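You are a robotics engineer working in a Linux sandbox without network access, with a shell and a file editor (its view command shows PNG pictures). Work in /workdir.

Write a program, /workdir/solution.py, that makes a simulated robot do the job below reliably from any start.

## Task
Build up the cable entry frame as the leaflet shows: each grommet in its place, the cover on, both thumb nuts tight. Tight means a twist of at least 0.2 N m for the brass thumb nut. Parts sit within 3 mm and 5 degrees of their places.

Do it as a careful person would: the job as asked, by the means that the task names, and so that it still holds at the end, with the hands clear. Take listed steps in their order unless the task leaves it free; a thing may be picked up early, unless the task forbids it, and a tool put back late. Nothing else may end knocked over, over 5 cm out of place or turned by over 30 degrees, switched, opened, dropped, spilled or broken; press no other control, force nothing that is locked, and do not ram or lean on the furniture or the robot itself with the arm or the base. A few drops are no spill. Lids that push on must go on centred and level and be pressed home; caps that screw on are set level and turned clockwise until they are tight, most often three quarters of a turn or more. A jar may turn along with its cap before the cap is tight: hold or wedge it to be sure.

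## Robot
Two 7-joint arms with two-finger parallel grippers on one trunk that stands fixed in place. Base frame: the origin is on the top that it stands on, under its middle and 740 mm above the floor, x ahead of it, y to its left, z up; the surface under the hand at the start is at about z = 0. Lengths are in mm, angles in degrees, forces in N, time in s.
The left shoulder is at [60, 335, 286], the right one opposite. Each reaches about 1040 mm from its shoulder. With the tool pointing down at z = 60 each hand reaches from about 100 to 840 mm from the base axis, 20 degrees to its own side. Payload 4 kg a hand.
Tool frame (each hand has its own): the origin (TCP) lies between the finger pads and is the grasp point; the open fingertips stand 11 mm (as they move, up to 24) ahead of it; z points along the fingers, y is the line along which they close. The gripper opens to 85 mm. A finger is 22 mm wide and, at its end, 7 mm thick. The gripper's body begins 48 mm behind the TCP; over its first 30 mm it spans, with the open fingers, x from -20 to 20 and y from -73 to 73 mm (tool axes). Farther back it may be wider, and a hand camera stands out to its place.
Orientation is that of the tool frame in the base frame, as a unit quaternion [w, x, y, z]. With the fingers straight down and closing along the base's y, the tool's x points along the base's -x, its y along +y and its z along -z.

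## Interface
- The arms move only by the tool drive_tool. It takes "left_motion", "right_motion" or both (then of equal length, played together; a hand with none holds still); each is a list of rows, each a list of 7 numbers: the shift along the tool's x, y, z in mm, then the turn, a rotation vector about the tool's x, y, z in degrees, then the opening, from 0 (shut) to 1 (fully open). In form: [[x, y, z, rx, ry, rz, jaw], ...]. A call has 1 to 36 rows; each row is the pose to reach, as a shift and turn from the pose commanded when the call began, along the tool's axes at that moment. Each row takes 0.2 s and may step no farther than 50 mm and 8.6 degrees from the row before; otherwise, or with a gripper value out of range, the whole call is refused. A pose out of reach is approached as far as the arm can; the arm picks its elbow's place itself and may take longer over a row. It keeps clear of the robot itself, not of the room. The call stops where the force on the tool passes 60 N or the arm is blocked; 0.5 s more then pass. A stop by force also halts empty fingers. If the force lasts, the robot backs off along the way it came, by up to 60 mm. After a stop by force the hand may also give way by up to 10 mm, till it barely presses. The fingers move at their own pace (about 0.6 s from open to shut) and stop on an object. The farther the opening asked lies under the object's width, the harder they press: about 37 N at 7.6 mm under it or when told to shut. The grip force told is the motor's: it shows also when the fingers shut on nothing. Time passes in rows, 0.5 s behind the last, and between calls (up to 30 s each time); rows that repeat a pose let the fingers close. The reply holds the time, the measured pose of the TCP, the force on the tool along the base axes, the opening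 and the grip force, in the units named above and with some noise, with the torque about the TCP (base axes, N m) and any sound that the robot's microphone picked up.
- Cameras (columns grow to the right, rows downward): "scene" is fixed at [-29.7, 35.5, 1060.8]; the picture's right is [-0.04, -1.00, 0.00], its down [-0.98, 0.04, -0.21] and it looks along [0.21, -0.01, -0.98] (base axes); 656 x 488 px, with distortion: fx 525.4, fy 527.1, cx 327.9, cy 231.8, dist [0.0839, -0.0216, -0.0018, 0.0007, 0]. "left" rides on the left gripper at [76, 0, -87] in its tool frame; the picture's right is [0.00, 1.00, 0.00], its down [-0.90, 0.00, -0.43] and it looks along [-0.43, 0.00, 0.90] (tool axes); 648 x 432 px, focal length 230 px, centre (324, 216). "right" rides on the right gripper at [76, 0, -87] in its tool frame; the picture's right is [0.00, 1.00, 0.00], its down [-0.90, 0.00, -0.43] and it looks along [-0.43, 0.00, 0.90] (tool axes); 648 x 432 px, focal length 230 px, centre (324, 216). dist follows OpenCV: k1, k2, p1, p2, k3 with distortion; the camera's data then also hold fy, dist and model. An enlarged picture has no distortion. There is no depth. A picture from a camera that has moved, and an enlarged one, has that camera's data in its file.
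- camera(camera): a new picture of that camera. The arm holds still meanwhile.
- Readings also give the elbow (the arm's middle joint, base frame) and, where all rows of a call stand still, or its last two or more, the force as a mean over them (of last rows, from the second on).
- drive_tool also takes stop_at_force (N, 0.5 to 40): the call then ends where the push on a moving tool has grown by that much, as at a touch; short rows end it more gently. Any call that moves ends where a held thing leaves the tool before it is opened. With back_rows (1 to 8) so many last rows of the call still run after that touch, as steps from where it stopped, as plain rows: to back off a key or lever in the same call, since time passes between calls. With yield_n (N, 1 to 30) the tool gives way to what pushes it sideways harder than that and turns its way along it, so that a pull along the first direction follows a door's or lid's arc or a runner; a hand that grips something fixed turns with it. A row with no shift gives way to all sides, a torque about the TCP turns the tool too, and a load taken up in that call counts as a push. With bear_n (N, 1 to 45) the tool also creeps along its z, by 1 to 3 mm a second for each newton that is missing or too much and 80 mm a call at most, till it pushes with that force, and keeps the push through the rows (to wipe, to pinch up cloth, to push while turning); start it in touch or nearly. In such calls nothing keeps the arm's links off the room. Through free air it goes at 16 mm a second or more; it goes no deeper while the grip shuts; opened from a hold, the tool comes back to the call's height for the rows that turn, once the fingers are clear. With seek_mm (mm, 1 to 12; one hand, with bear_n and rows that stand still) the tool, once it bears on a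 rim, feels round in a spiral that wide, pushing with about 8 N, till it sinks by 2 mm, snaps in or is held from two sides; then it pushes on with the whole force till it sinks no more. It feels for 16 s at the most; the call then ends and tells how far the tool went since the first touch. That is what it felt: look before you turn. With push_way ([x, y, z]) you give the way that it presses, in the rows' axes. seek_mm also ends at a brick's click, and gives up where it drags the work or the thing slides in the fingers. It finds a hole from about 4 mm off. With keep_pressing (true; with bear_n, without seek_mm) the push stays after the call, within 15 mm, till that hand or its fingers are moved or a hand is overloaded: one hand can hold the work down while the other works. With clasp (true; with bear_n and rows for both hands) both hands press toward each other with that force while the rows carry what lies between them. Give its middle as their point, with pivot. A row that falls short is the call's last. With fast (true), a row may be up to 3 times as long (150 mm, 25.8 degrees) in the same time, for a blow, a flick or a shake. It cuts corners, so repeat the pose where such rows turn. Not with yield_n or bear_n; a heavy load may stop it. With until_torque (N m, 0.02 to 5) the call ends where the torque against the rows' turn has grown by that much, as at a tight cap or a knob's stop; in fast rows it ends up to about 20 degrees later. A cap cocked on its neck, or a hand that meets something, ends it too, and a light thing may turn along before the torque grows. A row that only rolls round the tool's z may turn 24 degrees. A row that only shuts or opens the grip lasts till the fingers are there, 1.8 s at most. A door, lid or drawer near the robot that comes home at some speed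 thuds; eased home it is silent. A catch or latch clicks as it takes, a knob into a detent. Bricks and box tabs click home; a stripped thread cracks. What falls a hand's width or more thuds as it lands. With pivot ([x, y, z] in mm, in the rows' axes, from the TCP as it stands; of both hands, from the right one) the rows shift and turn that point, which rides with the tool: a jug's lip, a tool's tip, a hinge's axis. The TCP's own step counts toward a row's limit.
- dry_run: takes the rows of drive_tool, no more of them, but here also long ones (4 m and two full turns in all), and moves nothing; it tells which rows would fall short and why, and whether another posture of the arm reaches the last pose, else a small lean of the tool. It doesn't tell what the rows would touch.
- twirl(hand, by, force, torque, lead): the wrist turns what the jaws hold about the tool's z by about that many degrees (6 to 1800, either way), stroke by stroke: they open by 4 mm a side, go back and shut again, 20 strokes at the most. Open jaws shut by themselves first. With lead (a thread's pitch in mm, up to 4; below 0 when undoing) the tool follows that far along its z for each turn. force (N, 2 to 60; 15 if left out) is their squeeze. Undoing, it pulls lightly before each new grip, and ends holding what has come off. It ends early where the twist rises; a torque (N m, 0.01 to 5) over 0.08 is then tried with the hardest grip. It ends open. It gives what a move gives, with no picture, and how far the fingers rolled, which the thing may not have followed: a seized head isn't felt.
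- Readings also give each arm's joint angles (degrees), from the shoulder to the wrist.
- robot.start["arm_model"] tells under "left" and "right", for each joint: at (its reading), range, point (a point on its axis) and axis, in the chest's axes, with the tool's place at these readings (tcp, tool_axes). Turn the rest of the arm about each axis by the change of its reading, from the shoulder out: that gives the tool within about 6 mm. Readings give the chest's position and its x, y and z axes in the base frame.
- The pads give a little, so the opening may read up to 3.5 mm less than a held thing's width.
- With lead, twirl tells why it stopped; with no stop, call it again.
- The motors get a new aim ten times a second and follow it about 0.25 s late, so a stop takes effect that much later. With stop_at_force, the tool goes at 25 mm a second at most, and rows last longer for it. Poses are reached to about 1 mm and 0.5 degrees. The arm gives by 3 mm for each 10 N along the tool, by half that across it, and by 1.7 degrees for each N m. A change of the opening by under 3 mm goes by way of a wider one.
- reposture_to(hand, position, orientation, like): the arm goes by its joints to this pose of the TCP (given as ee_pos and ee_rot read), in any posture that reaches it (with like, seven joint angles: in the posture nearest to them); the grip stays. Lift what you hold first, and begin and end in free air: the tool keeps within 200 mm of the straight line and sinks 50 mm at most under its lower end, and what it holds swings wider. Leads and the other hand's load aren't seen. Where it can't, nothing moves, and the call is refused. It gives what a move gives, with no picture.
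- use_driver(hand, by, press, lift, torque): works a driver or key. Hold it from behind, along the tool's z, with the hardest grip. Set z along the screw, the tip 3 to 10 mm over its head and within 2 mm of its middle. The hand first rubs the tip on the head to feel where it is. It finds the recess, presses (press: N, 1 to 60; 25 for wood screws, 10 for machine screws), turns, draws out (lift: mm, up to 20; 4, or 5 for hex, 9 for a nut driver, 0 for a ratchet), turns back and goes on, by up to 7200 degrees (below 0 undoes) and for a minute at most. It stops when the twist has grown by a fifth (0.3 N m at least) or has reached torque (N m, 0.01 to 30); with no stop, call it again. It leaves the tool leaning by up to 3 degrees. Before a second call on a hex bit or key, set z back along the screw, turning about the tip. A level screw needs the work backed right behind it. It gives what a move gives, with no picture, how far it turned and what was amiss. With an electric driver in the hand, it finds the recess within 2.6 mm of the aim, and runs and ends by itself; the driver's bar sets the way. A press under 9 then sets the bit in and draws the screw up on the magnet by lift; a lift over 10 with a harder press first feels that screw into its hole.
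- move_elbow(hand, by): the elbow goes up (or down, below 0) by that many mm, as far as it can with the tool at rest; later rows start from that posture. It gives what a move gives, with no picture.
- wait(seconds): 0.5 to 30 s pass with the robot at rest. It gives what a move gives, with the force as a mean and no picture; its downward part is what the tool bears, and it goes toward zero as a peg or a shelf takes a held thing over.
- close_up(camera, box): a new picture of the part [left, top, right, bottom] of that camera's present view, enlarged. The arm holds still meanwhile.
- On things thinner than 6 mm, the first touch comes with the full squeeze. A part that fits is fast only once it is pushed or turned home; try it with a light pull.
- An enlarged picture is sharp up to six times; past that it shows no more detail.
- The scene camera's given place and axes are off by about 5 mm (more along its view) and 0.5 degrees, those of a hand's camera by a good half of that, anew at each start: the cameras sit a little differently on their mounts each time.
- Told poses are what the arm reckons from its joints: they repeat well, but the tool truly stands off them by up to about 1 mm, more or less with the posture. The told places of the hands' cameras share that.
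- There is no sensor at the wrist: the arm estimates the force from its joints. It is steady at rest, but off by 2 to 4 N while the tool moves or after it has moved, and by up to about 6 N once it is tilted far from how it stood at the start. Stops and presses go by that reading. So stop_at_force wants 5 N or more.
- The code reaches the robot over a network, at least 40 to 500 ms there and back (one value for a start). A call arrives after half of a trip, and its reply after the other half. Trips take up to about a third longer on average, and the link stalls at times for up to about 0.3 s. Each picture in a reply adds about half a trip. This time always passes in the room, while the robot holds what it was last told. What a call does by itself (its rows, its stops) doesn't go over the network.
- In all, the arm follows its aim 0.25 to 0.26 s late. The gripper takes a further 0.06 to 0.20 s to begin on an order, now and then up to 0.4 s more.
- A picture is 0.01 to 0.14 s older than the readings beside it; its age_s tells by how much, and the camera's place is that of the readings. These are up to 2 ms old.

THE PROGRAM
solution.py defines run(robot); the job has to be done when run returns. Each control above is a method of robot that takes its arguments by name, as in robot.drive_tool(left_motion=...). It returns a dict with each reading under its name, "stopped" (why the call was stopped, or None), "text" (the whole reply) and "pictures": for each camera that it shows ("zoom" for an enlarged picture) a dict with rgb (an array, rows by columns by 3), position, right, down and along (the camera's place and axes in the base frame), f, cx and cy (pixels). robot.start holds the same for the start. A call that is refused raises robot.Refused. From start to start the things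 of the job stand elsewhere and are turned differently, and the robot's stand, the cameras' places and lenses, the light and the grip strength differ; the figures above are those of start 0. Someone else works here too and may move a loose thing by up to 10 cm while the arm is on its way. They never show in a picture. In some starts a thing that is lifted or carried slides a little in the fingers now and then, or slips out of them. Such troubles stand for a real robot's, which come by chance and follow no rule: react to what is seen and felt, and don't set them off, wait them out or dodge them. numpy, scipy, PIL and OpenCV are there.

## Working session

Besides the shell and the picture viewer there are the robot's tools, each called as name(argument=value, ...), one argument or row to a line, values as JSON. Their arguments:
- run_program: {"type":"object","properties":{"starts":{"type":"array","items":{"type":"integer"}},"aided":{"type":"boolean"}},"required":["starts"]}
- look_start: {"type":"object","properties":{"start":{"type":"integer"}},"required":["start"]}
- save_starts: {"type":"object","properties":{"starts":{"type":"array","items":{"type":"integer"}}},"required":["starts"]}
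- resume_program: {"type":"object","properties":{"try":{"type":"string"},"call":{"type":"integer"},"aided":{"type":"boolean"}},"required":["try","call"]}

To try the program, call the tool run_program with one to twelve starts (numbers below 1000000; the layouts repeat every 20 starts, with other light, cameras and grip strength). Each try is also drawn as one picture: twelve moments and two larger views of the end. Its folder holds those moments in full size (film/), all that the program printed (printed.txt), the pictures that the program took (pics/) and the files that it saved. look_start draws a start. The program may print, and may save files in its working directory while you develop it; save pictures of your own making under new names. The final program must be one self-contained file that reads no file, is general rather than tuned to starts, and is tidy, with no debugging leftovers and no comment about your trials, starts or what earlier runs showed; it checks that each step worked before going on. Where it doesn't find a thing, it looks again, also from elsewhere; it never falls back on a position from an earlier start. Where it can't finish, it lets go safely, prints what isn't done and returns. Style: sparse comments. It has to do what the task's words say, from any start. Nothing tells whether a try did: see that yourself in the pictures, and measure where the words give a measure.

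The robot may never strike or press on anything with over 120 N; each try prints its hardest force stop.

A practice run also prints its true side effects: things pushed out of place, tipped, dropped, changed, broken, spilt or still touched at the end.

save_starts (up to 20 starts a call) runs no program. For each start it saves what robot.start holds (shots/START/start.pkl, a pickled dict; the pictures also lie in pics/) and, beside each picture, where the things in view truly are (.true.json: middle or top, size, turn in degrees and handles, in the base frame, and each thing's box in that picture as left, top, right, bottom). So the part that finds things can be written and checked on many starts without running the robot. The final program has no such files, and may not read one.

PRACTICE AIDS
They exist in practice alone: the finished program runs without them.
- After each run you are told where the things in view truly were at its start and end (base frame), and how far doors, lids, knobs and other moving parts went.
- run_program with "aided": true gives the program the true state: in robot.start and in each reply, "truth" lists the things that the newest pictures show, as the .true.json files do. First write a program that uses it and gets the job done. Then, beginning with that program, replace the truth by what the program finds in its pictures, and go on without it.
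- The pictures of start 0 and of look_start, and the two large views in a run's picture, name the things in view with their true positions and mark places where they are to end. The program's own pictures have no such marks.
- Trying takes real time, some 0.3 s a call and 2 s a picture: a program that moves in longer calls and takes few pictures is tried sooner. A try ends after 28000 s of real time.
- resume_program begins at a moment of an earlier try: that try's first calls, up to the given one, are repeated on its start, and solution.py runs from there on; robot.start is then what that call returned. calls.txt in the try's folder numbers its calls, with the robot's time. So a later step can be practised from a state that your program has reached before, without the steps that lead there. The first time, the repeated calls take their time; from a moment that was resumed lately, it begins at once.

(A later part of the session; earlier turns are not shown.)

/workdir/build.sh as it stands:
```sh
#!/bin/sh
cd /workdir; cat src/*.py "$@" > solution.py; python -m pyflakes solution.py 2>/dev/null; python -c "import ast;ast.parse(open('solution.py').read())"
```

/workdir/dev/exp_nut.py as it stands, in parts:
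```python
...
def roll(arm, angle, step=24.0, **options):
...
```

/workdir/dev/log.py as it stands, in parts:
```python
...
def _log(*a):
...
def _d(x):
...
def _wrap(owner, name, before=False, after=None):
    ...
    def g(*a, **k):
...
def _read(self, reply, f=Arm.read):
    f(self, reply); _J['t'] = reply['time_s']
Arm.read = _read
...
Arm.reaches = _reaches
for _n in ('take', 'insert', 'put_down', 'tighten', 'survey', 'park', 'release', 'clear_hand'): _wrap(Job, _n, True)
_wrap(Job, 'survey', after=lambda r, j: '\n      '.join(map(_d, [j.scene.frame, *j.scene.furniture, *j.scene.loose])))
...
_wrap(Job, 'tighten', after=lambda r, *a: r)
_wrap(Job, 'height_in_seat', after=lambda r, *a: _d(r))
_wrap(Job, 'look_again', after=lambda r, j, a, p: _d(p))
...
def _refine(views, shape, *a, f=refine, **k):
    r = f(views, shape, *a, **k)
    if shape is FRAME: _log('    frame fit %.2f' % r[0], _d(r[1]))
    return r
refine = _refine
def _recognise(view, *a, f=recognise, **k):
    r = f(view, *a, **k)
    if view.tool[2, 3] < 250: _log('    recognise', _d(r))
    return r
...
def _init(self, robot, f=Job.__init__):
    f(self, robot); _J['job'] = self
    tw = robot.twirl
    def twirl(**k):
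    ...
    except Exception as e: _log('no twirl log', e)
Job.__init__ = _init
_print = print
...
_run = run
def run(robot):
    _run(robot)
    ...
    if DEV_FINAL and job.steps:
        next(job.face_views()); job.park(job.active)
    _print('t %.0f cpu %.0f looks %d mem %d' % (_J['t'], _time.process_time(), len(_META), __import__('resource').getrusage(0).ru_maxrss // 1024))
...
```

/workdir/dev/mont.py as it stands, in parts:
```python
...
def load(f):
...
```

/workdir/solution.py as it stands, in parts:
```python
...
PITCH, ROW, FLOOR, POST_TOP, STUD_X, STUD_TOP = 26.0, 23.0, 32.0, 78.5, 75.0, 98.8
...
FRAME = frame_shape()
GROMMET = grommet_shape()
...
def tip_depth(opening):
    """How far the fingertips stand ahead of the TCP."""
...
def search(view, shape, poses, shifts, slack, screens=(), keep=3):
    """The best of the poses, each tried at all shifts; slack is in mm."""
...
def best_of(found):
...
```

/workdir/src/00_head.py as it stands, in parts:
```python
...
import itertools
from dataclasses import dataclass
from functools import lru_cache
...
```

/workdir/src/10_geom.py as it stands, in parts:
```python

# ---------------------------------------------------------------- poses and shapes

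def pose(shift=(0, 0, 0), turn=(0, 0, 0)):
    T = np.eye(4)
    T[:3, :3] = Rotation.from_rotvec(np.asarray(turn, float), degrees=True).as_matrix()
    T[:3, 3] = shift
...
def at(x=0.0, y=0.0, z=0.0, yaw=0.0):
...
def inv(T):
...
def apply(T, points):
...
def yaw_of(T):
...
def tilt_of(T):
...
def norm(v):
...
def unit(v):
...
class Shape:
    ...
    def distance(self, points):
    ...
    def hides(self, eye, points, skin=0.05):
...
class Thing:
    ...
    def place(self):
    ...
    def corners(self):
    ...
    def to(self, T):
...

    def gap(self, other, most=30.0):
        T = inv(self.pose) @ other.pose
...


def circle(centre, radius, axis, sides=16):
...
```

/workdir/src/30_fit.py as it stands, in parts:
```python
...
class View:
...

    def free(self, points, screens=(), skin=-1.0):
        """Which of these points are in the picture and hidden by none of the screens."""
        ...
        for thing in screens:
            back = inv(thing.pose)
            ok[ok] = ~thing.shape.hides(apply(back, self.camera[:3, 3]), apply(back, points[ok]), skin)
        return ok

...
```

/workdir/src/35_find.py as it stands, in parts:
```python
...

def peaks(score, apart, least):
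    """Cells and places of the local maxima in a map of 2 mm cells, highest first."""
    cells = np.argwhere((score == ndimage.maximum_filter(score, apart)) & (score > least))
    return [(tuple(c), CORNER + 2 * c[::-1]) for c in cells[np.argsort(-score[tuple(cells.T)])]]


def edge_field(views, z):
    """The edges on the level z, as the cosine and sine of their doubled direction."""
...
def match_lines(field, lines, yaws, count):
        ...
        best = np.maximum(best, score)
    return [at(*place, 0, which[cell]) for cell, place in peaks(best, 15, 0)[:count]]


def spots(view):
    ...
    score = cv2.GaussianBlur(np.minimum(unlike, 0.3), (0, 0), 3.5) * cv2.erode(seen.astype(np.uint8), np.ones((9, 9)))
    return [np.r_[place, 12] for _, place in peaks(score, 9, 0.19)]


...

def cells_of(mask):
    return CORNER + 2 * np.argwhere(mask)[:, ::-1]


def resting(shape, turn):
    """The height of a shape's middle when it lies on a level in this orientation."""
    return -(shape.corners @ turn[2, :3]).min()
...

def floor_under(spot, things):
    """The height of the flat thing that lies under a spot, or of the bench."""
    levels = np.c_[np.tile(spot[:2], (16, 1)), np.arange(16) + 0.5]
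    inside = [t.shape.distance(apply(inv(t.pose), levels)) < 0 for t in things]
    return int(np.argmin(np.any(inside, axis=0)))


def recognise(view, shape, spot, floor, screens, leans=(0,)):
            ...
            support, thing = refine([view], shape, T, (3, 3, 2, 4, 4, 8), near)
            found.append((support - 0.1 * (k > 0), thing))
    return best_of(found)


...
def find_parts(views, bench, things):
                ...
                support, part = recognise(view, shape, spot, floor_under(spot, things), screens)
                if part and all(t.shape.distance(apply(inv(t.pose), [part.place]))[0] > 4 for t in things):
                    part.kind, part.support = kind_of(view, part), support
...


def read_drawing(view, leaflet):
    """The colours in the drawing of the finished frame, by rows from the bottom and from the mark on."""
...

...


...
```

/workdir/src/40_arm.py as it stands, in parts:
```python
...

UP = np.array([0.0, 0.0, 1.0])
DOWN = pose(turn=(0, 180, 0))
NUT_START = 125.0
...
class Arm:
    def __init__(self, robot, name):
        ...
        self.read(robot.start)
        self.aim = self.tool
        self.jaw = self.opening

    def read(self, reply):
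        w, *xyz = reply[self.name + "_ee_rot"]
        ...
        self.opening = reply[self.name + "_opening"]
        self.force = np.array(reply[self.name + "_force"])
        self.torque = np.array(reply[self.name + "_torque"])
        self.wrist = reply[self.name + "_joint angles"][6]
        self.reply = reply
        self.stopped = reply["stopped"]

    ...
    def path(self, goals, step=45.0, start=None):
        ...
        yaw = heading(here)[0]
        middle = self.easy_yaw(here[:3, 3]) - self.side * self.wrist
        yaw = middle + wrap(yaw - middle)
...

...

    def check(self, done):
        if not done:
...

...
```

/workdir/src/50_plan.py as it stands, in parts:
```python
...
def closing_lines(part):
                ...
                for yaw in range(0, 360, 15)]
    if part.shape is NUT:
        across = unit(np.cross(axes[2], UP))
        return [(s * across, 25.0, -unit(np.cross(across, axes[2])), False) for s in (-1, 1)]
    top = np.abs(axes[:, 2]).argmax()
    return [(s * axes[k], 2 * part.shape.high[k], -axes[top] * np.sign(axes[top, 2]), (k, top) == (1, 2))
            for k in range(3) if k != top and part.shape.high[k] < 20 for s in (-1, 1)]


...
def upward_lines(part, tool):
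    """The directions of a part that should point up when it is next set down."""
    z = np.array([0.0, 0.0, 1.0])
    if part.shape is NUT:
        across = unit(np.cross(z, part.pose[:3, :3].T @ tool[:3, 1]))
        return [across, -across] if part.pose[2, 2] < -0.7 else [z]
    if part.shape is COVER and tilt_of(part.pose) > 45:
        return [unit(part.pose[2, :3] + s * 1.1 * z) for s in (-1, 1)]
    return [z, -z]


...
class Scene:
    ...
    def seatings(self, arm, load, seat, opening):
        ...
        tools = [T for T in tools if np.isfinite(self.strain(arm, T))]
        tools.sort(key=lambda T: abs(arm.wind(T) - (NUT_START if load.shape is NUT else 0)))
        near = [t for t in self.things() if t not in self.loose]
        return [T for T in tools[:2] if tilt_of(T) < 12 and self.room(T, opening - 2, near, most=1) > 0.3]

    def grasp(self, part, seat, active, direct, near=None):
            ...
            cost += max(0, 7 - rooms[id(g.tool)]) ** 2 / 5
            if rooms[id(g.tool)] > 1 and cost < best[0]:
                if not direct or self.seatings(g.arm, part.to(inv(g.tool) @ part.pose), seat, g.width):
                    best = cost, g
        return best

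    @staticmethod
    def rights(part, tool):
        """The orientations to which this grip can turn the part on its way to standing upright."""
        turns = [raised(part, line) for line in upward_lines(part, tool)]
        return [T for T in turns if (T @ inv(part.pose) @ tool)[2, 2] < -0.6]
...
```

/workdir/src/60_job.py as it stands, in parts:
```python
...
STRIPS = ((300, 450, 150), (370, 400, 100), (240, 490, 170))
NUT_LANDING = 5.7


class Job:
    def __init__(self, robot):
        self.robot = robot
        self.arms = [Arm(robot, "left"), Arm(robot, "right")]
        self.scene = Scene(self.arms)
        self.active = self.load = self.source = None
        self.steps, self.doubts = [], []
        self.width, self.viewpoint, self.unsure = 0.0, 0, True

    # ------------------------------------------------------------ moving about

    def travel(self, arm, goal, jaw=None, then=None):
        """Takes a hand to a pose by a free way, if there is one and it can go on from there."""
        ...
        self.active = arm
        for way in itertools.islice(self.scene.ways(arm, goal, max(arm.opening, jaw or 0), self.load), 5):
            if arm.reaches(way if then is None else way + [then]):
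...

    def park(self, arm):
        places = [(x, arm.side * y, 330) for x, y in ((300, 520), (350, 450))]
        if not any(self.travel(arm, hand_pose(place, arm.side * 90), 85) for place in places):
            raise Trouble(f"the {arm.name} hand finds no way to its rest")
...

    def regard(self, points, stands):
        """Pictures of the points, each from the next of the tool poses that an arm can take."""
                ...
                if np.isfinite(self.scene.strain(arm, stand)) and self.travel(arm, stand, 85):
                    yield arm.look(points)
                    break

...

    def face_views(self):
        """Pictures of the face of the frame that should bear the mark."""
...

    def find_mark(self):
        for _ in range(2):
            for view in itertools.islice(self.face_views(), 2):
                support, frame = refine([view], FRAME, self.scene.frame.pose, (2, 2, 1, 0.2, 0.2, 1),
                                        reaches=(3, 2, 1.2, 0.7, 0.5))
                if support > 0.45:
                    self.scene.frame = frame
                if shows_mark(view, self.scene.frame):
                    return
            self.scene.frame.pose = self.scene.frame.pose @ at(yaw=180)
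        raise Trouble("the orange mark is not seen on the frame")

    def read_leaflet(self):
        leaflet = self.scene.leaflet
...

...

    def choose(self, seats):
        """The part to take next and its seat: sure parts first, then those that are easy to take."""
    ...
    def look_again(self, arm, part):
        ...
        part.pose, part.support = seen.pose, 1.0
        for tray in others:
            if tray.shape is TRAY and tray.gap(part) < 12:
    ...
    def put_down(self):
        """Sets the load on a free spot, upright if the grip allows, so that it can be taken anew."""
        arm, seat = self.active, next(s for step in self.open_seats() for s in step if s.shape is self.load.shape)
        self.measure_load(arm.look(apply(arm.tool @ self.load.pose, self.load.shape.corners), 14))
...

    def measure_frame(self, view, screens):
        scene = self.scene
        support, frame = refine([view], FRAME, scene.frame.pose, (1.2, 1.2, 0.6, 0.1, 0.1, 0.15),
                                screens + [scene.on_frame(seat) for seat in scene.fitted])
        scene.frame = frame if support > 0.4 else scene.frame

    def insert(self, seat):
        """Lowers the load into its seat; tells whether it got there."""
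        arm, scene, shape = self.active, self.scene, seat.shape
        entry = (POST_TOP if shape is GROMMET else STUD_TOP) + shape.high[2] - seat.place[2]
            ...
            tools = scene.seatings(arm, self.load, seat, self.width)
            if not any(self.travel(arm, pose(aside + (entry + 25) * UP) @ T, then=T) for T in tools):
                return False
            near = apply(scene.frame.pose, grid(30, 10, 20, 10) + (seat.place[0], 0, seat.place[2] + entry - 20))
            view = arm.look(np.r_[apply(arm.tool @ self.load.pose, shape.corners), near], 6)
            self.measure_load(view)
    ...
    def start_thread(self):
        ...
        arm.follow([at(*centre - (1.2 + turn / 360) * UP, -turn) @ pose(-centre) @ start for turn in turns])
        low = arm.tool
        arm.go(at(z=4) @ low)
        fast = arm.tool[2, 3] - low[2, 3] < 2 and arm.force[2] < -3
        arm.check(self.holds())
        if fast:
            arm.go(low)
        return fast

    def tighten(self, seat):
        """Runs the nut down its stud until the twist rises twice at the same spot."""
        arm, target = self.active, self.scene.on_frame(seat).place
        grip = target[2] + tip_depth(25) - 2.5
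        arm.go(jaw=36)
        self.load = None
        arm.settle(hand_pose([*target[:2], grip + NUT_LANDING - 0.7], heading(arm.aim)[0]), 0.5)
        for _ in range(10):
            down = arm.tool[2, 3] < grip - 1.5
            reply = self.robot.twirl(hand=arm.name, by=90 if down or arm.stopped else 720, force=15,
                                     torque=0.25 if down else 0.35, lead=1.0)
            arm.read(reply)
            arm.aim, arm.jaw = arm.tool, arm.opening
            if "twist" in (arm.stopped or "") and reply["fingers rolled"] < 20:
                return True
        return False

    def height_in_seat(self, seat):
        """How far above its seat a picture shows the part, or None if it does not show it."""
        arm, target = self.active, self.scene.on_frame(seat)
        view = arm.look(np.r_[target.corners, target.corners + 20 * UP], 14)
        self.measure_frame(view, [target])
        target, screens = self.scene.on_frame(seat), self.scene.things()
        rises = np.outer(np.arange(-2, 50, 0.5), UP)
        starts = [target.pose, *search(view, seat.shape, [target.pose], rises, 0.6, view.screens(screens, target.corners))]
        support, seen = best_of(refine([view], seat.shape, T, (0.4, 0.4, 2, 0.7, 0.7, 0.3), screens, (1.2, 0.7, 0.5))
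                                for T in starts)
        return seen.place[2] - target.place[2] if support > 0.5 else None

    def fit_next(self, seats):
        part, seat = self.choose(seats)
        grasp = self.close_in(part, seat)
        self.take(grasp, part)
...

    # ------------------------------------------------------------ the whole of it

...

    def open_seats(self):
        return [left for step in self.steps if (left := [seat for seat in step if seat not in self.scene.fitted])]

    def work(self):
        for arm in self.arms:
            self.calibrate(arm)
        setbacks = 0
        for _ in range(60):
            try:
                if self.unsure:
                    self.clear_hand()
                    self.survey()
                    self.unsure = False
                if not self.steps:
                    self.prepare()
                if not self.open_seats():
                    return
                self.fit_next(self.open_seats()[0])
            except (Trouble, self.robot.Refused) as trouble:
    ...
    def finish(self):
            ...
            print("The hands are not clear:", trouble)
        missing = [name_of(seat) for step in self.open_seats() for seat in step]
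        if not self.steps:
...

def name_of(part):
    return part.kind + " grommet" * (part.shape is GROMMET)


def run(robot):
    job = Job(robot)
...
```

```bash
cd /workdir; grep -h "= height_in_seat" runs/01[23]_start*/log.txt | awk '{print $NF}' | sort -n | awk '{a[NR]=$1} END{print NR, a[1], a[2], a[3], a[int(NR/2)], a[NR-2], a[NR-1], a[NR]}'; grep -c "height_in_seat None" runs/01[23]_start*/log.txt; grep -h -B2 "= start_thread" runs/013_start*/log.txt | grep -v "^--" | cut -c1-150 | head -90; cat dev/lib.py; cat tmp/d2.py
```

```text
182 -0.81 -0.73 -0.71 0.85 1.88 2.04 3.08
runs/012_start0/log.txt:0
runs/012_start12/log.txt:0
runs/012_start3/log.txt:0
runs/012_start7/log.txt:0
runs/013_start24/log.txt:0
runs/013_start25/log.txt:0
runs/013_start27/log.txt:0
runs/013_start29/log.txt:0
runs/013_start30/log.txt:0
runs/013_start31/log.txt:0
runs/013_start32/log.txt:0
runs/013_start34/log.txt:0
runs/013_start36/log.txt:0
runs/013_start37/log.txt:0
runs/013_start38/log.txt:0
runs/013_start39/log.txt:0
 698.4    77   = follow right 33 [[310.  164.6 123.8] h130.3 [-0. -1.]] err[-1.4 -0.  -0.2] F[-3.  -4.9  7.2] o25.2 q7 -125.1   
 699.4    77   = follow right 2 [[310.  164.6 123.8] h130.3 [ 0.1 -1. ]] err[ 0.  0. -4.] F[-2.  -2.3 -1.2] o25.2 q7 -125.0   
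 699.4    77   = start_thread False
 394.6    37   = follow left 33 [[308.8  16.4 124.8] h-9.9 [-0.2  0.7]] err[-0.2 -0.1  1. ] F[-1.4  2.4 11. ] o25.2 q7 93.0   
 395.5    37   = follow left 2 [[308.9  16.4 124.9] h-9.9 [-0.2  0.7]] err[ 0.1  0.  -3.9] F[ 0.6 -0.1 -2.6] o25.2 q7 92.4   
 395.5    37   = start_thread False
 409.9    41   = follow left 2 [[260.3  64.6 126. ] h-10.6 [0.1 0.4]] err[ 0.  0. -4.] F[ 1.7 -0.8 -8.6] o25.3 q7 99.9   
 410.9    41   = follow left 2 [[260.3  64.6 126. ] h-10.6 [0.1 0.4]] err[0. 0. 0.] F[ 1.3  0.2 -9.6] o25.3 q7 99.9   
 410.9    41   = start_thread True
 713.9    72   = follow left 2 [[260.9 -86.  130.6] h-25.0 [0.4 0.7]] err[ 0.  0. -4.] F[ 1.5 -0.8 -6.4] o26.0 q7 104.7   
 715.0    72   = follow left 2 [[260.9 -86.  130.6] h-25.0 [0.4 0.7]] err[0. 0. 0.] F[ 0.9 -0.5 -7.8] o26.0 q7 104.7   
 715.0    72   = start_thread True
 553.7    74   = follow left 2 [[260.  114.8 125.7] h-0.1 [0.2 0.6]] err[ 0.  0. -4.] F[  2.1  -2.9 -10.8] o26.1 q7 97.9   
 554.8    74   = follow left 2 [[260.  114.8 125.7] h-0.1 [0.2 0.6]] err[0. 0. 0.] F[  1.5  -2.5 -11.7] o26.1 q7 97.9   
 554.8    74   = start_thread True
 800.6    89   = follow right 33 [[260.3 115.3 131.8] h130.2 [ 0.  -0.4]] err[0.3 0.2 0.7] F[ 0.   0.4 -0.1] o24.9 q7 -106.3   
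 801.7    89   = follow right 2 [[260.1 115.  135.7] h130.1 [ 0.  -0.4]] err[-0.2 -0.3 -0.1] F[-0.2  1.  -1.2] o24.9 q7 -106.5   
 801.7    89   = start_thread False
 416.2    38   = follow left 2 [[261.2 165.2 125.4] h0.7 [-0.5 -1.1]] err[ 0.  0. -4.] F[  0.6  -1.1 -10.8] o26.1 q7 69.7   
 417.3    38   = follow left 2 [[261.2 165.2 125.4] h0.7 [-0.5 -1.1]] err[0. 0. 0.] F[  0.2  -0.9 -10.9] o26.1 q7 69.7   
 417.3    38   = start_thread True
 657.0    39   = follow left 2 [[260.9  14.9 125.7] h-10.1 [-0.2 -0.4]] err[ 0.   0.  -3.9] F[ 1.7  1.9 -9.2] o26.1 q7 84.5   
 658.1    39   = follow left 2 [[260.9  14.9 125.7] h-10.1 [-0.2 -0.4]] err[0.  0.  0.1] F[ 1.8  1.8 -9.1] o26.1 q7 84.5   
 658.1    39   = start_thread True
 534.9    45   = follow left 2 [[310.1 265.4 124.9] h30.9 [-0.5 -0.5]] err[ 0.  0. -4.] F[  1.4   0.1 -10.5] o25.9 q7 123.8   
 536.0    45   = follow left 2 [[310.1 265.4 124.9] h30.9 [-0.5 -0.5]] err[0. 0. 0.] F[  0.6   0.2 -11.1] o25.9 q7 123.8   
 536.0    45   = start_thread True
 472.1    40   = follow left 2 [[260.  115.5 125.7] h0.2 [-0.3 -0.1]] err[ 0.  0. -4.] F[ 3.   1.4 -9.9] o26.0 q7 154.6   
 473.3    40   = follow left 2 [[260.  115.5 125.7] h0.3 [-0.3 -0.1]] err[0. 0. 0.] F[  2.5   1.9 -10.7] o26.0 q7 154.6   
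 473.3    40   = start_thread True
 697.6    46   = follow left 2 [[260.9 -34.3 130. ] h-21.6 [-1.4 -0.5]] err[-0.1  0.  -3.9] F[ 2.6 -1.5 -8.3] o25.2 q7 158.2   
 698.8    46   = follow left 2 [[260.9 -34.3 130. ] h-21.6 [-1.4 -0.5]] err[-0.1  0.   0.1] F[ 1.9 -0.8 -9.6] o25.2 q7 158.2   
 698.8    46   = start_thread True
 553.2    65   = follow right 2 [[259.5 -34.7 125.3] h125.0 [-0.2 -0.4]] err[ 0.  0. -4.] F[ 3.   1.6 -9.1] o26.0 q7 -99.8   
 554.4    65   = follow right 2 [[259.5 -34.7 125.3] h125.0 [-0.2 -0.4]] err[0. 0. 0.] F[  2.7   1.1 -10.1] o26.0 q7 -99.8   
 554.4    65   = start_thread True
 941.3    82   = follow left 33 [[ 260.6 -185.4  125. ] h-29.4 [ 0.1 -1.2]] err[ 0.  -0.1  0.9] F[-0.3  2.7  8.7] o25.1 q7 155.5   
 942.5    82   = follow left 2 [[ 260.6 -185.4  125. ] h-29.4 [ 0.1 -1.2]] err[ 0.  0. -4.] F[0.8 0.9 2.7] o25.1 q7 155.5   
 942.5    82   = start_thread False
 507.6    54   = follow right 2 [[209.7  65.5 125.2] h140.5 [ 0.3 -0.1]] err[ 0.  0. -4.] F[-0.2  1.9 -7.1] o25.7 q7 -90.7   
 508.6    54   = follow right 2 [[209.7  65.5 125.2] h140.5 [ 0.1 -0.1]] err[0. 0. 0.] F[-0.1  1.3 -8.4] o25.7 q7 -90.6   
 508.6    54   = start_thread True
 386.0    38   = follow left 2 [[309.8 -34.8 130.6] h-9.5 [ 0.2 -1.8]] err[ 0.1  0.1 -4. ] F[ 3.3  0.3 -9.3] o25.2 q7 111.3   
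 387.1    38   = follow left 2 [[309.8 -34.9 130.6] h-9.4 [ 0.2 -1.8]] err[0.1 0.  0. ] F[  2.7   0.5 -10.2] o25.2 q7 111.2   
 387.1    38   = start_thread True
 633.7    44   = follow left 2 [[ 310.2 -185.1  125.3] h-20.0 [0.2 0.2]] err[ 0.   0.  -3.9] F[ 2.4 -1.7 -8.8] o26.0 q7 107.8   
 634.8    44   = follow left 2 [[ 310.2 -185.   125.3] h-20.0 [0.1 0.1]] err[0.  0.1 0.1] F[  2.2  -1.3 -10.7] o26.0 q7 107.8   
 634.8    44   = start_thread True
 572.6    78   = follow left 2 [[309.8  15.1 126.3] h-4.9 [ 0.1 -0.6]] err[ 0.  -0.1 -3.9] F[ 2.1  3.1 -9.1] o26.0 q7 90.4   
 573.6    78   = follow left 2 [[309.8  15.1 126.3] h-4.9 [ 0.1 -0.6]] err[ 0.  -0.1  0.1] F[ 1.9  3.5 -9.4] o26.0 q7 90.3   
 573.6    78   = start_thread True
 930.4    91   = follow right 33 [[306.5  18.6 129.9] h120.0 [-0.2 -0.9]] err[-2.3  3.8  1.9] F[-1.9  5.2 12.1] o25.5 q7 -70.8   
 931.3    91   = follow right 2 [[307.7  16.1 130.2] h119.7 [ 0.1 -0.5]] err[ 1.2 -2.5 -3.7] F[2.4 3.6 5. ] o25.5 q7 -71.0   
 931.3    91   = start_thread False
import glob,pickle,os,json
for _f in sorted(glob.glob('/workdir/src/*.py')):
    exec(compile(open(_f).read(),_f,'exec'))
np.set_printoptions(precision=2,suppress=True,linewidth=200)
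import sys; sys.path.insert(0,'/workdir/dev')
from mont import mont
M0=np.eye(4); M0[:3,:3]=np.c_[[0,1,0],[-0.9028,0,-0.43],[-0.43,0,0.9028]]; M0[:3,:3]=Rotation.from_matrix(M0[:3,:3]).as_matrix(); M0[:3,3]=[76.3,0,-86.8]
def oldview(f,h,mount=None):
    p,s=pickle.load(open(f,'rb'))
    C=Rotation.from_matrix(np.c_[p['right'],p['down'],p['along']]).as_matrix()
    T=np.eye(4); T[:3,:3]=C@M0[:3,:3].T; T[:3,3]=s[h+'_ee_pos']
    v=View(p,T,M0 if mount is None else mount,s[h+'_opening']); v.name=os.path.basename(f)[:-4]
    return v
def draw(view,items,scale=1,rot=True,col=(0,255,0)):
    im=np.ascontiguousarray(view.rgb[...,::-1])
    im=cv2.resize(im,None,fx=scale,fy=scale,interpolation=cv2.INTER_CUBIC)
    for shape,local,screens in items:
        i,uv,n,size,sc=outline(view,shape,local,screens)
        for u in uv: cv2.circle(im,tuple(np.round(((u+.5)*scale-.5)*16).astype(int).tolist()),14,col,-1,cv2.LINE_AA,4)
    return np.ascontiguousarray(im[::-1,::-1]) if rot else im
def fitdims(terms,x0,spread,reaches):
    """like fit but shapes may change with x"""
    x0=np.array(x0,float);x=x0.copy();spread=np.array(spread,float)
    for reach in reaches:
        found=[]
        for view,shape,local,screens in terms(x):
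            i,uv,n,size,scale=outline(view,shape,local,screens)
            if len(i)==0: found.append((shape.index[i],shape.share[i],uv,n,size,size,size+1)); continue
            off,st=nearest_edges(view,uv,n,max(2,reach*np.median(scale)))
            found.append((shape.index[i],shape.share[i],uv+off[:,None]*n,n,size,np.clip((st-.012)/.03,0,1),scale))
        size,trust,scale=(np.concatenate([f[k] for f in found]) for k in(4,5,6))
        def misfit(y):
            o=[]
            for (view,shape,local,_),f in zip(terms(y),found):
                e=shape.edges[f[0]];p=e[:,0]+(e[:,1]-e[:,0])*f[1][:,None]
                o.append(((view.pixels(apply(local,p))-f[2])*f[3]).sum(1))
            return np.concatenate(o)/scale
        err=misfit(x);J=np.stack([(misfit(x+.01*e)-err)/.01 for e in np.eye(len(x))],1)
        width=np.maximum(.35*reach,.6/scale);step=np.zeros(len(x))
        for _ in range(6):
            w=size*trust/(1+((err+J@step)/width)**2)**2/(3*width)**2
            H=J.T@(J*w[:,None])+np.diag(spread**-2)
            step=-np.linalg.solve(H,J.T@(w*err)+(x-x0)/spread**2)
        x=x+step
        sup=(size*np.minimum(1,3*trust)*(np.abs(err+J@step)<np.maximum(.3,1/scale))).sum()/size.sum()
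    return x,sup,np.sqrt(np.diag(np.linalg.inv(H)))
def ldv(f,mount=None):
    p=pickle.load(open(f,'rb'))
    v=View(p,p['tool'],p['mount'] if mount is None else mount,p['opening']); v.name=os.path.basename(f)[:-4]
    return v
sys.path.insert(0,'/workdir/tmp')
from truth import truth
def rdir(i): return f'/workdir/runs/{"010" if i<10 else "011"}_start{i}'
POSES=('left_out','left_in','right_in','right_out')
def sviews(i,kinds=('0','1')): return [ldv(f'{rdir(i)}/{p}_{k}.pkl') for p in POSES for k in kinds]
def ortho(views,res=2.0,z=0,xr=(-100,760),yr=(-760,760)):
    X,Y=np.meshgrid(np.arange(xr[1],xr[0],-res),np.arange(yr[1],yr[0],-res),indexing='ij')
    P=np.stack([X,Y,np.full_like(X,z)],-1)
    out=np.zeros(P.shape,np.uint8);best=np.full(X.shape,1e9)
    for v in views:
        uv=v.project(P);ok=v.inside(uv,0)
        d=norm(P-v.on_level(np.array([324,216.]),z))+(2000 if v.f<240 else 0)
        if v.f<240: ok&=uv[...,1]<255
        ok&=d<best
        out[ok]=sample(v.rgb,uv)[ok];best[ok]=d[ok]
    return np.ascontiguousarray(out[...,::-1])
def lv(run,n):
    d=glob.glob(f'/workdir/runs/{run}')[0]; p=pickle.load(open(f'{d}/v{n:03d}.pk','rb')); p['rgb']=cv2.imdecode(p['png'],1)
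    v=View(p,p['tool'],p['mount'],p['opening']); v.name=f'{run}/{n}'; v.meta=p
    return v
SH={'nut':NUT,'cover':COVER}
def show(run,ns,cols=3,out='tmp/a.png'):
    ims=[]
    for n in ns:
        im=np.ascontiguousarray(lv(run,n).rgb[::-1,::-1,::-1]); cv2.putText(im,str(n),(5,20),0,.7,(0,255,255),2); ims.append(im)
    mont(ims,cols,out)
exec(open('dev/lib.py').read())
import time
FR={0:(310,90),1:(310,-110),2:(310,90),3:(310,-10),4:(310,90),5:(310,-60),6:(260,40),7:(260,-10),8:(310,40),9:(260,40),10:(260,90),11:(310,190),12:(260,40),13:(310,90),14:(260,-110),15:(310,40),16:(210,-10),17:(310,-110),18:(310,-60),19:(310,-60)}
def tp(i,name):
    t=[t for t in truth(i) if name in t['name']][0]; return at(*t['centre'],t['yaw'])
def screens_of(i):
    return [Thing(LEAFLET,at(z=-133)@tp(i,'leaflet')),Thing(FRAME,at(*FR[i],0,-90)),Thing(TRUNK,pose())]+[Thing(ARM_BASE,at(*p)) for p in((60,330),(60,-330))]
if __name__=='__main__':
  for i in range(int(sys.argv[1]), int(sys.argv[2])):
    vs = sviews(i); T = [t for t in truth(i) if 'grommet' in t['name'] or 'nut' in t['name']]; t0 = time.time()
    best = {k: (0,0) for k in range(len(T))}; false = []
    for v in vs:
        c = spots(v)
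        if not c: continue
        ok = v.free(np.array([p for _,p in c]), screens_of(i)+[Thing(COVER,tp(i,'cover')@at(z=3))])
        for (s, p),o in zip(c,ok):
            if not o or p[0]>FR[i][0]+400 or p[0]<10: continue
            m = [(k,np.hypot(*(t['centre'][:2] - p[:2]))) for k, t in enumerate(T) if np.hypot(*(t['centre'][:2] - p[:2])) < 14]
            if m: best[m[0][0]] = max(best[m[0][0]], (s,m[0][1]))
            else: false.append(s)
    w = sorted(best, key=lambda k: best[k])[:3]
    print(i, ' '.join(f"{T[k]['name'][:5]} {best[k][0]:.2f}" for k in w),'maxoff %.1f'%max(b[1] for b in best.values()), '| false>', [int((np.array(false) > t).sum()) for t in (.08,.1,.12, .15, .2)], '%.1f' % (time.time() - t0))
```

```bash
cd /workdir; mkdir -p bak; cp -r src bak/src_013; python - <<'E'
def sub(f, a, b):
    s = open(f).read()
    assert s.count(a) == 1, (f, s.count(a), a)
    open(f, 'w').write(s.replace(a, b))

# ---- find
f = 'src/35_find.py'
sub(f, '''def peaks(score, apart, least):
    """Cells and places of the local maxima in a map of 2 mm cells, highest first."""
    cells = np.argwhere((score == ndimage.maximum_filter(score, apart)) & (score > least))
    return [(tuple(c), CORNER + 2 * c[::-1]) for c in cells[np.argsort(-score[tuple(cells.T)])]]


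''', '''def cells_of(mask):
    """The places of the marked cells in a map of 2 mm cells."""
    return CORNER + 2 * np.argwhere(mask)[:, ::-1]


''')
sub(f, '''def cells_of(mask):
    return CORNER + 2 * np.argwhere(mask)[:, ::-1]


''', '')
sub(f, '''    return [at(*place, 0, which[cell]) for cell, place in peaks(best, 15, 0)[:count]]
''', '''    peak = (best == ndimage.maximum_filter(best, 15)) & (best > 0)
    return [at(x, y, 0, yaw) for x, y, yaw in np.c_[cells_of(peak), which[peak]][np.argsort(-best[peak])[:count]]]
''')
sub(f, '''    return [np.r_[place, 12] for _, place in peaks(score, 9, 0.19)]
''', '''    while score.max() > 0.19:
        cell = cv2.minMaxLoc(score)[3]
        cv2.circle(score, cell, 9, 0, -1)
        yield np.r_[CORNER + 2 * np.array(cell), 12]
''')
sub(f, '''def floor_under(spot, things):
    """The height of the flat thing that lies under a spot, or of the bench."""
    levels = np.c_[np.tile(spot[:2], (16, 1)), np.arange(16) + 0.5]
    inside = [t.shape.distance(apply(inv(t.pose), levels)) < 0 for t in things]
    return int(np.argmin(np.any(inside, axis=0)))
''', '''def floor_under(spot, things, most=16):
    """The height, up to most, of what stands on the bench at a spot."""
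    levels = np.c_[np.tile(spot[:2], (most, 1)), np.arange(most) + 0.5]
    inside = np.any([t.shape.distance(apply(inv(t.pose), levels)) < 0 for t in things], axis=0)
    return int(np.flatnonzero(inside).max(initial=-1)) + 1
''')
sub(f, '''            found.append((support - 0.1 * (k > 0), thing))
''', '''            sunk = max(0, floor - 2 - thing.corners[:, 2].min())
            found.append((support - 0.1 * (k > 0) - 0.1 * sunk, thing))
''')
sub(f, '''def read_drawing(view, leaflet):''', '''def find_strays(view, frame, wanted, things):
    """Those of the wanted parts that have fallen into the frame or onto it."""
    found = []
    for shape in {part.shape for part in wanted}:
        for x in np.arange(-3, 4) * PITCH if shape is not COVER else (-PITCH, 0, PITCH):
            top = floor_under(apply(frame.pose, (x, 7, 0)), things, int(STUD_TOP))
            on_stud = [STUD_TOP - 2] if shape is COVER or abs(x) > STUD_X else []
            for floor in {top, max(top, int(POST_TOP)), *on_stud}:
                support, part = recognise(view, shape, apply(frame.pose, (x, 0, floor + 8)), floor, things, (0, 15, 30))
                if part:
                    part.kind = kind_of(view, part)
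                    found += [(support, part)] if any(part.kind == other.kind for other in wanted) else []
    return distinct(found, 0.6, 18)


def read_drawing(view, leaflet):''')

# ---- arm
f = 'src/40_arm.py'
sub(f, '''        self.aim = self.tool
        self.jaw = self.opening

    def read(self, reply):''', '''        self.aim, self.jaw, self.first_joints = self.tool, self.opening, self.joints

    def read(self, reply):''')
sub(f, '''        self.force = np.array(reply[self.name + "_force"])
        self.torque = np.array(reply[self.name + "_torque"])
        self.wrist = reply[self.name + "_joint angles"][6]
        self.reply = reply
''', '''        self.joints = np.array(reply[self.name + "_joint angles"])
''')
sub(f, "self.side * self.wrist", "self.side * self.joints[6]")
sub(f, '''    def check(self, done):''', '''    def roll(self, angle, start, **options):
        """Turns the tool about its own z from a pose close by."""
        turns = np.linspace(0, angle, int(abs(angle) / 24) + 2)
        return self.follow([start @ at(yaw=turn) for turn in turns], **options)

    def reposture(self, goal):
        """Goes to a pose by the joints, into the posture that is most like the first."""
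        *xyz, w = Rotation.from_matrix(goal[:3, :3]).as_quat().tolist()
        return self.after(self.robot.reposture_to(hand=self.name, position=goal[:3, 3].tolist(), orientation=[w, *xyz],
                                                  like=self.first_joints.tolist()), goal)

    def check(self, done):''')

# ---- plan
f = 'src/50_plan.py'
sub(f, '''        tools.sort(key=lambda T: abs(arm.wind(T) - (NUT_START if load.shape is NUT else 0)))
        near = [t for t in self.things() if t not in self.loose]
        return [T for T in tools[:2] if tilt_of(T) < 12 and self.room(T, opening - 2, near, most=1) > 0.3]
''', '''        tools.sort(key=lambda T: abs(arm.wind(T) - NUT_START * (load.shape is NUT)) + 10 * self.strain(arm, T))
        return [T for T in tools[:2] if tilt_of(T) < 12 and self.room(T, opening, self.body + self.furniture, most=1) > 0]
''')
sub(f, '''            if rooms[id(g.tool)] > 1 and cost < best[0]:
                if not direct or self.seatings(g.arm, part.to(inv(g.tool) @ part.pose), seat, g.width):
                    best = cost, g
        return best
''', '''            if rooms[id(g.tool)] > 1 and cost < best[0]:
                eye = (at(z=HOVER) @ g.tool @ MOUNT)[:3, 3]
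                cost += 5 * any(t.hides(eye, part.place[None])[0] for t in things)
                if direct:
                    tools = self.seatings(g.arm, part.to(inv(g.tool) @ part.pose), seat, g.width)
                    cost += min((self.strain(g.arm, T) for T in tools), default=np.inf) / 2
                best = min(best, (cost, g), key=lambda b: b[0])
        return best
''')
sub('src/10_geom.py', '''    def gap(self, other, most=30.0):''', '''    def hides(self, eye, points):
        back = inv(self.pose)
        return self.shape.hides(apply(back, eye), apply(back, points), -1.0)

    def depth(self, point):
        return -self.shape.distance(apply(inv(self.pose), [point]))[0]

    def gap(self, other, most=30.0):''')
sub('src/30_fit.py', '''    def free(self, points, screens=(), skin=-1.0):''', '''    def free(self, points, screens=()):''')
sub('src/30_fit.py', '''            back = inv(thing.pose)
            ok[ok] = ~thing.shape.hides(apply(back, self.camera[:3, 3]), apply(back, points[ok]), skin)
''', '''            ok[ok] = ~thing.hides(self.camera[:3, 3], points[ok])
''')
sub('src/35_find.py', "all(t.shape.distance(apply(inv(t.pose), [part.place]))[0] > 4 for t in things)", "all(t.depth(part.place) < -4 for t in things)")
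E
grep -n "arm.force\|\.torque\|\.wrist\|\.reply" src/*.py dev/log.py
```

```text
src/60_job.py:275:        fast = arm.tool[2, 3] - low[2, 3] < 2 and arm.force[2] < -3
dev/log.py:36:_wrap(Arm, 'follow', after=lambda r, a, poses: f"{a.name} {len(poses)} {_d(a.tool)} err{a.tool[:3, 3] - poses[-1][:3, 3]} F{a.force} o{a.opening} q7 {a.wrist} {'' if r else 'FAILED'} {a.stopped or ''} {a.reply.get('sound', '')}")
```

```bash
cd /workdir; python - <<'E'
def sub(f, a, b):
    s = open(f).read()
    assert s.count(a) == 1, (f, s.count(a), a)
    open(f, 'w').write(s.replace(a, b))
def between(f, a, b, new):
    s = open(f).read()
    i = s.index(a); j = s.index(b, i)
    open(f, 'w').write(s[:i] + new + s[j:])

f = 'src/35_find.py'
between(f, 'def find_strays(', 'def read_drawing(', '''def over_seat(view, seat, things):
    """The (support, thing) of a part that stands in line with its seat, at any height."""
    rises = np.outer(np.arange(-2, 50, 0.5), UP)
    starts = [seat.pose, *search(view, seat.shape, [seat.pose], rises, 0.6, view.screens(things, seat.corners, 50))]
    return best_of(refine([view], seat.shape, T, (0.4, 0.4, 2, 0.7, 0.7, 0.3), things, (1.2, 0.7, 0.5)) for T in starts)


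def find_strays(view, frame, seats, kinds, things):
    """The parts of these kinds that have fallen into the frame or onto it."""
    shapes = {seat.shape for seat in seats if seat.kind in kinds}
    found = [over_seat(view, seat, things) for seat in seats if seat.shape in shapes]
    for shape in shapes:
        for x in PITCH * (np.arange(-1, 2) if shape is COVER else np.arange(-3, 4)):
            top = floor_under(apply(frame.pose, (x, 7, 0)), things, int(STUD_TOP))
            for floor in {top, max(top, int(POST_TOP)), int(STUD_TOP) if shape is COVER else top}:
                support, part = recognise(view, shape, apply(frame.pose, (x, 0, floor + 8)), floor, things, (0, 15, 30))
                found += [(support - 0.08, part)] if part else []
    for _, part in found:
        part.kind = kind_of(view, part)
    return distinct([f for f in found if f[1].kind in kinds], 0.55, 18)


''')
sub('src/40_arm.py', 'UP = np.array([0.0, 0.0, 1.0])\n', '')
sub('src/10_geom.py', '''# ---------------------------------------------------------------- poses and shapes
''', '''# ---------------------------------------------------------------- poses and shapes

UP = np.array([0.0, 0.0, 1.0])

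''')
sub('src/50_plan.py', '''    z = np.array([0.0, 0.0, 1.0])
    if part.shape is NUT:
        across = unit(np.cross(z, part.pose[:3, :3].T @ tool[:3, 1]))
        return [across, -across] if part.pose[2, 2] < -0.7 else [z]
    if part.shape is COVER and tilt_of(part.pose) > 45:
        return [unit(part.pose[2, :3] + s * 1.1 * z) for s in (-1, 1)]
    return [z, -z]
''', '''    if part.shape is NUT:
        across = unit(np.cross(UP, part.pose[:3, :3].T @ tool[:3, 1]))
        return [across, -across] if part.pose[2, 2] < -0.7 else [UP]
    if part.shape is COVER and tilt_of(part.pose) > 45:
        return [unit(part.pose[2, :3] + s * 1.1 * UP) for s in (-1, 1)]
    return [UP, -UP]
''')

f = 'src/60_job.py'
between(f, '        for way in itertools.islice(self.scene.ways(', '    def park(', '''        for _ in range(2):
            for way in itertools.islice(self.scene.ways(arm, goal, max(arm.opening, jaw or 0), self.load), 5):
                if arm.reaches(way if then is None else way + [then]):
                    arm.check(arm.go(*way, jaw=jaw, step=30 if self.load else 45))
                    return True
            if not arm.unwind():
                break
        return False

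''')
sub(f, '''    def park(self, arm):
''', '''    def park(self, arm):
        arm.unwind()
''')
between('src/40_arm.py', '    def reposture(', '    def check(', '''    def unwind(self):
        """Takes an arm that has wound itself up back to a posture like its first; tells whether it did."""
        if np.abs(self.joints - self.first_joints)[:6].max() < 100:
            return False
        goal = hand_pose((380, self.side * 280, 380), self.side * 90)
        self.go(at(z=goal[2, 3] - self.aim[2, 3]) @ self.aim, step=30)
        *xyz, w = Rotation.from_matrix(goal[:3, :3]).as_quat().tolist()
        return self.tool[2, 3] > 300 and self.after(self.robot.reposture_to(
            hand=self.name, position=goal[:3, 3].tolist(), orientation=[w, *xyz], like=self.first_joints.tolist()), goal)

''')
between(f, '    def face_views(', '    def read_leaflet(', '''    def frame_views(self, height):
        """Pictures of the frame from the side that should bear the mark."""
        frame = self.scene.frame
        stands = [hand_pose(apply(frame.pose, (0, -ahead * height, height)), yaw_of(frame.pose) + 90 + turn)
                  for ahead, turn in ((0.22, 0), (0.22, 30), (0.22, -30), (0.03, 0), (0.03, 40), (0.03, -40))]
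        corners = [(x, -10, z) for x in (-88, 88) for z in (20, 107)]
        return itertools.islice(self.regard(apply(frame.pose, corners), stands, height / 8), 2)

    def find_mark(self):
        for _ in range(2):
            for view in self.frame_views(160):
                support, frame = best_of(refine([view], FRAME, self.scene.frame.pose @ at(x), (2, 2, 1, 0.2, 0.2, 1),
                                                reaches=(3, 2, 1.2, 0.7, 0.5)) for x in (0, -4, 4, -8, 8))
                if support > 0.45:
                    self.scene.frame = frame
                if shows_mark(view, self.scene.frame):
                    return
            self.scene.frame.pose = self.scene.frame.pose @ at(yaw=180)
        raise Trouble("the orange mark is not seen on the frame")

    def distrust(self, part):
        return 30 * sum(norm(part.place - place) < 15 for place in self.doubts) + 400 * max(0, 0.55 - part.support)

    def missing(self):
        """The kinds of which fewer parts are surely seen than are still needed."""
        seen = Counter(part.kind for part in self.scene.loose if self.distrust(part) < 10)
        return Counter(seat.kind for seat in self.open_seats()) - seen

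    def search_frame(self):
        scene = self.scene
        for view in self.frame_views(240):
            self.measure_frame(view, [])
            seats = [scene.on_frame(seat) for seat in self.open_seats()]
            scene.loose += find_strays(view, scene.frame, seats, self.missing(), scene.things())
            if not self.missing():
                break

''')
sub(f, '''    def regard(self, points, stands):''', '''    def regard(self, points, stands, margin=10.0):''')
sub(f, "yield arm.look(points)\n", "yield arm.look(points, margin)\n")
sub('src/00_head.py', 'from dataclasses', 'from collections import Counter\nfrom dataclasses')
between(f, '    def choose(', '        for tray in others:', '''    def choose(self):
        """The part to take next and its seat: first what lies on the frame, then sure parts that are easy to take."""
        scene, seats = self.scene, self.next_seats()
        strays = [(seat not in seats, norm(scene.on_frame(seat).place - part.place), part, seat)
                  for part in scene.loose if part.place[2] > FLOOR for seat in self.open_seats() if seat.kind == part.kind]
        if strays:
            return min(strays, key=lambda s: s[:2])[2:]
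        options = [(self.distrust(part) + norm(part.place - self.active.aim[:3, 3]) / 300, part, seat)
                   for seat in seats for part in scene.loose if part.kind == seat.kind]
        if not options or min(self.distrust(o[1]) for o in options) > 10 and self.viewpoint < len(STRIPS):
            self.viewpoint += 1
            raise Trouble("nothing is seen of: " + ", ".join(map(name_of, seats)))
        best = (np.inf, None, None)
        for cost, part, seat in sorted(options, key=lambda o: o[0]):
            if cost + 2 < best[0]:
                best = min(best, (cost + self.plan(part, seat)[0], part, seat), key=lambda b: b[0])
        if best[1] is None:
            self.viewpoint += 1
            raise Trouble("there is no room to take: " + ", ".join(map(name_of, seats)))
        return best[1:]

    def look_again(self, arm, part):
        view, others = arm.look(part.corners, 16), self.scene.things(but=part)
        if view.free(apply(part.pose, part.shape.skin), others).mean() < 0.25:
            return
        ground, found = floor_under(part.place, others), []
        floor = max(ground, part.corners[:, 2].min())
        for k, (level, leans) in enumerate([(z, (0,)) for z in (ground, floor, ground + 7, ground + 14)] + [(floor, (12, 24))]):
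            support, seen = recognise(view, part.shape, part.place, level, others, leans)
            found.append((support - 0.01 * k, seen))
            if support > 0.8:
                break
        support, seen = best_of(found)
        if support < 0.5:
            self.doubts.append(part.place)
            raise Trouble(f"the {name_of(part)} is not where it was seen")
        part.pose, part.support = seen.pose, 1.0
''')
sub(f, "next(s for step in self.open_seats() for s in step if s.shape is self.load.shape)", "next(s for s in self.open_seats() if s.shape is self.load.shape)")
between(f, '    def measure_frame(', '    def insert(', '''    def measure_frame(self, view, screens):
        scene = self.scene
        screens = screens + [scene.on_frame(seat) for seat in scene.fitted]
        found = [refine([view], FRAME, scene.frame.pose @ at(x), (1.2, 1.2, 0.6, 0.1, 0.1, 0.15), screens)
                 for x in (0, -3, 3)]
        support, frame = best_of((support - 0.05 * (k > 0), frame) for k, (support, frame) in enumerate(found))
        scene.frame = frame if support > 0.4 else scene.frame

''')
sub(f, '''then=T) for T in tools):
                return False
''', '''then=T) for T in tools):
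                scene.failed += [(arm, T) for T in tools]
                return False
''')
between(f, '        low = arm.tool\n', '    # ------------------------------------------------------------ the whole of it', '''        low = arm.tool
        arm.go(at(z=5) @ low)
        arm.check(self.holds())
        return arm.tool[2, 3] - low[2, 3] < 2.5

    def stroke_start(self, arm, seat):
        place = self.scene.on_frame(seat).place + (tip_depth(25) - 3.5) * UP
        return hand_pose(place, arm.easy_yaw(place) + NUT_START)

    def reach_for_nut(self, nut, seat):
        """Brings open fingers round a nut that already sits on its stud."""
        for arm in sorted(self.arms, key=lambda a: self.scene.strain(a, self.stroke_start(a, seat))):
            if self.travel(arm, at(z=HOVER) @ self.stroke_start(arm, seat), 40, self.stroke_start(arm, seat)):
                self.measure_frame(arm.look(nut.corners, 40), [nut])
                return arm.check(arm.go(self.stroke_start(arm, seat), stop_at_force=10))
        raise Trouble("no hand gets at the nut on its stud")

    def tighten(self, seat):
        """Runs the nut down with the hardest grip, till two strokes in a row end at the twist that is asked."""
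        arm, self.load, stops = self.active, None, 0
        for _ in range(18):
            arm.go(jaw=36)
            arm.check(arm.roll(arm.wind(arm.aim) - NUT_START, arm.aim) and arm.settle(self.stroke_start(arm, seat), 0.6))
            arm.go(jaw=0)
            if arm.opening < 20:
                raise Trouble("the nut is not on its stud")
            arm.roll(2 * NUT_START, at(z=-0.8) @ arm.aim, until_torque=TIGHT)
            stops = stops + 1 if "torque" in (arm.stopped or "") else 0
            if stops == 2:
                return
        raise Trouble("the nut does not come tight")

    def check_seat(self, seat):
        scene = self.scene
        target = scene.on_frame(seat)
        view = self.active.look(np.r_[target.corners, target.corners + 20 * UP], 14)
        self.measure_frame(view, [target])
        support, seen = over_seat(view, scene.on_frame(seat), scene.things())
        if support < 0.5 or seen.place[2] - scene.on_frame(seat).place[2] > 3.5:
            raise Trouble(f"the {name_of(seat)} is not seen in its seat")

    def fit_next(self):
        part, seat = self.choose()
        if seat in self.next_seats() and sits_in(part, self.scene.on_frame(seat)):
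            if seat.shape is NUT:
                self.reach_for_nut(part, seat)
            self.scene.loose.remove(part)
        else:
            grasp = self.close_in(part, seat)
            self.take(grasp, part)
            if not grasp.direct or seat not in self.next_seats():
                return self.put_down()
            if not self.insert(seat):
                raise Trouble(f"the {name_of(seat)} does not go into its seat")
        if seat.shape is NUT:
            self.tighten(seat)
        if seat.shape is NUT or self.load:
            self.release(max(HOVER, STUD_TOP - seat.place[2] + 10))
            self.check_seat(seat)
        self.scene.fitted.append(seat)

''')
between(f, '    def open_seats(', '    def work(', '''    def open_seats(self):
        return [seat for step in self.steps for seat in step if seat not in self.scene.fitted]

    def next_seats(self):
        """The open seats of the first step that is not complete."""
        left = self.open_seats()
        return [seat for step in self.steps if left[0] in step for seat in step if seat in left]

''')
sub(f, '''                    self.survey()
                    self.unsure = False
''', '''                    self.survey()
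                    if self.missing():
                        self.search_frame()
                    self.unsure = False
''')
sub(f, "self.fit_next(self.open_seats()[0])", "self.fit_next()")
sub(f, "[name_of(seat) for step in self.open_seats() for seat in step]", "[name_of(seat) for seat in self.open_seats()]")
sub(f, 'NUT_LANDING = 5.7\n', '''NUT_LANDING = 5.7
TIGHT = 0.2


def name_of(part):
    return part.kind + " grommet" * (part.shape is GROMMET)


def sits_in(part, seat):
    """Whether a grommet or the cover is in its seat, or a nut on its stud."""
    off = inv(seat.pose) @ part.pose
    if part.shape is NUT:
        return norm(off[:2, 3]) < 3 and off[2, 3] < NUT_LANDING + 4 and off[2, 2] > 0.95
    return norm(off[:2, 3]) < 2 and off[2, 3] < 3.5 and np.abs(off.diagonal()).min() > 0.996
''')
s = open(f).read()
a = '''def name_of(part):
    return part.kind + " grommet" * (part.shape is GROMMET)


def run(robot):'''
assert a in s
open(f, 'w').write(s.replace(a, 'def run(robot):'))

f = 'dev/log.py'
sub(f, '''F{a.force} o{a.opening} q7 {a.wrist} {'' if r else 'FAILED'} {a.stopped or ''} {a.reply.get('sound', '')}")''', '''F{a.reply[a.name + '_force']} Tz{a.reply[a.name + '_torque'][2]} o{a.opening} g{a.reply[a.name + '_grasp_force']} q{np.round(a.joints).astype(int).tolist()} {'' if r else 'FAILED'} {(a.stopped or '')[:90]} {a.reply.get('sound', '')}")''')
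sub(f, "f(self, reply); _J['t']", "f(self, reply); self.reply = reply; _J['t']")
sub(f, "'release', 'clear_hand')", "'release', 'clear_hand', 'search_frame', 'reach_for_nut')")
sub(f, "_wrap(Job, 'height_in_seat', after=lambda r, *a: _d(r))", """_wrap(None, 'over_seat', after=lambda r, v, s, *a: '%.2f h %.2f %s' % (r[0], r[1].place[2] - s.place[2], _d(s)))
_wrap(None, 'find_strays', after=lambda r, *a: _d(r) + str(dict(a[3])))
def _unwind(self, f=Arm.unwind):
    q = self.joints; r = f(self)
    if q is not self.joints: _log('  UNWIND', self.name, q, '->', self.joints, r, _d(self.tool))
    return r
Arm.unwind = _unwind""")
between(f, "    tw = robot.twirl", "Job.__init__ = _init", "")
sub(f, "next(job.face_views())", "next(job.frame_views(200))")
sub(f, "if shape is FRAME: _log(", "if shape is FRAME and r[0] > 0.3: _log(")
sub(f, "if view.tool[2, 3] < 250: _log(", "if view.tool[2, 3] < 235 or r[0] > 0.5 and view.tool[2, 3] < 250: _log(")
E
./build.sh dev/log.py; wc -l solution.py
```

```text
1624 solution.py
```

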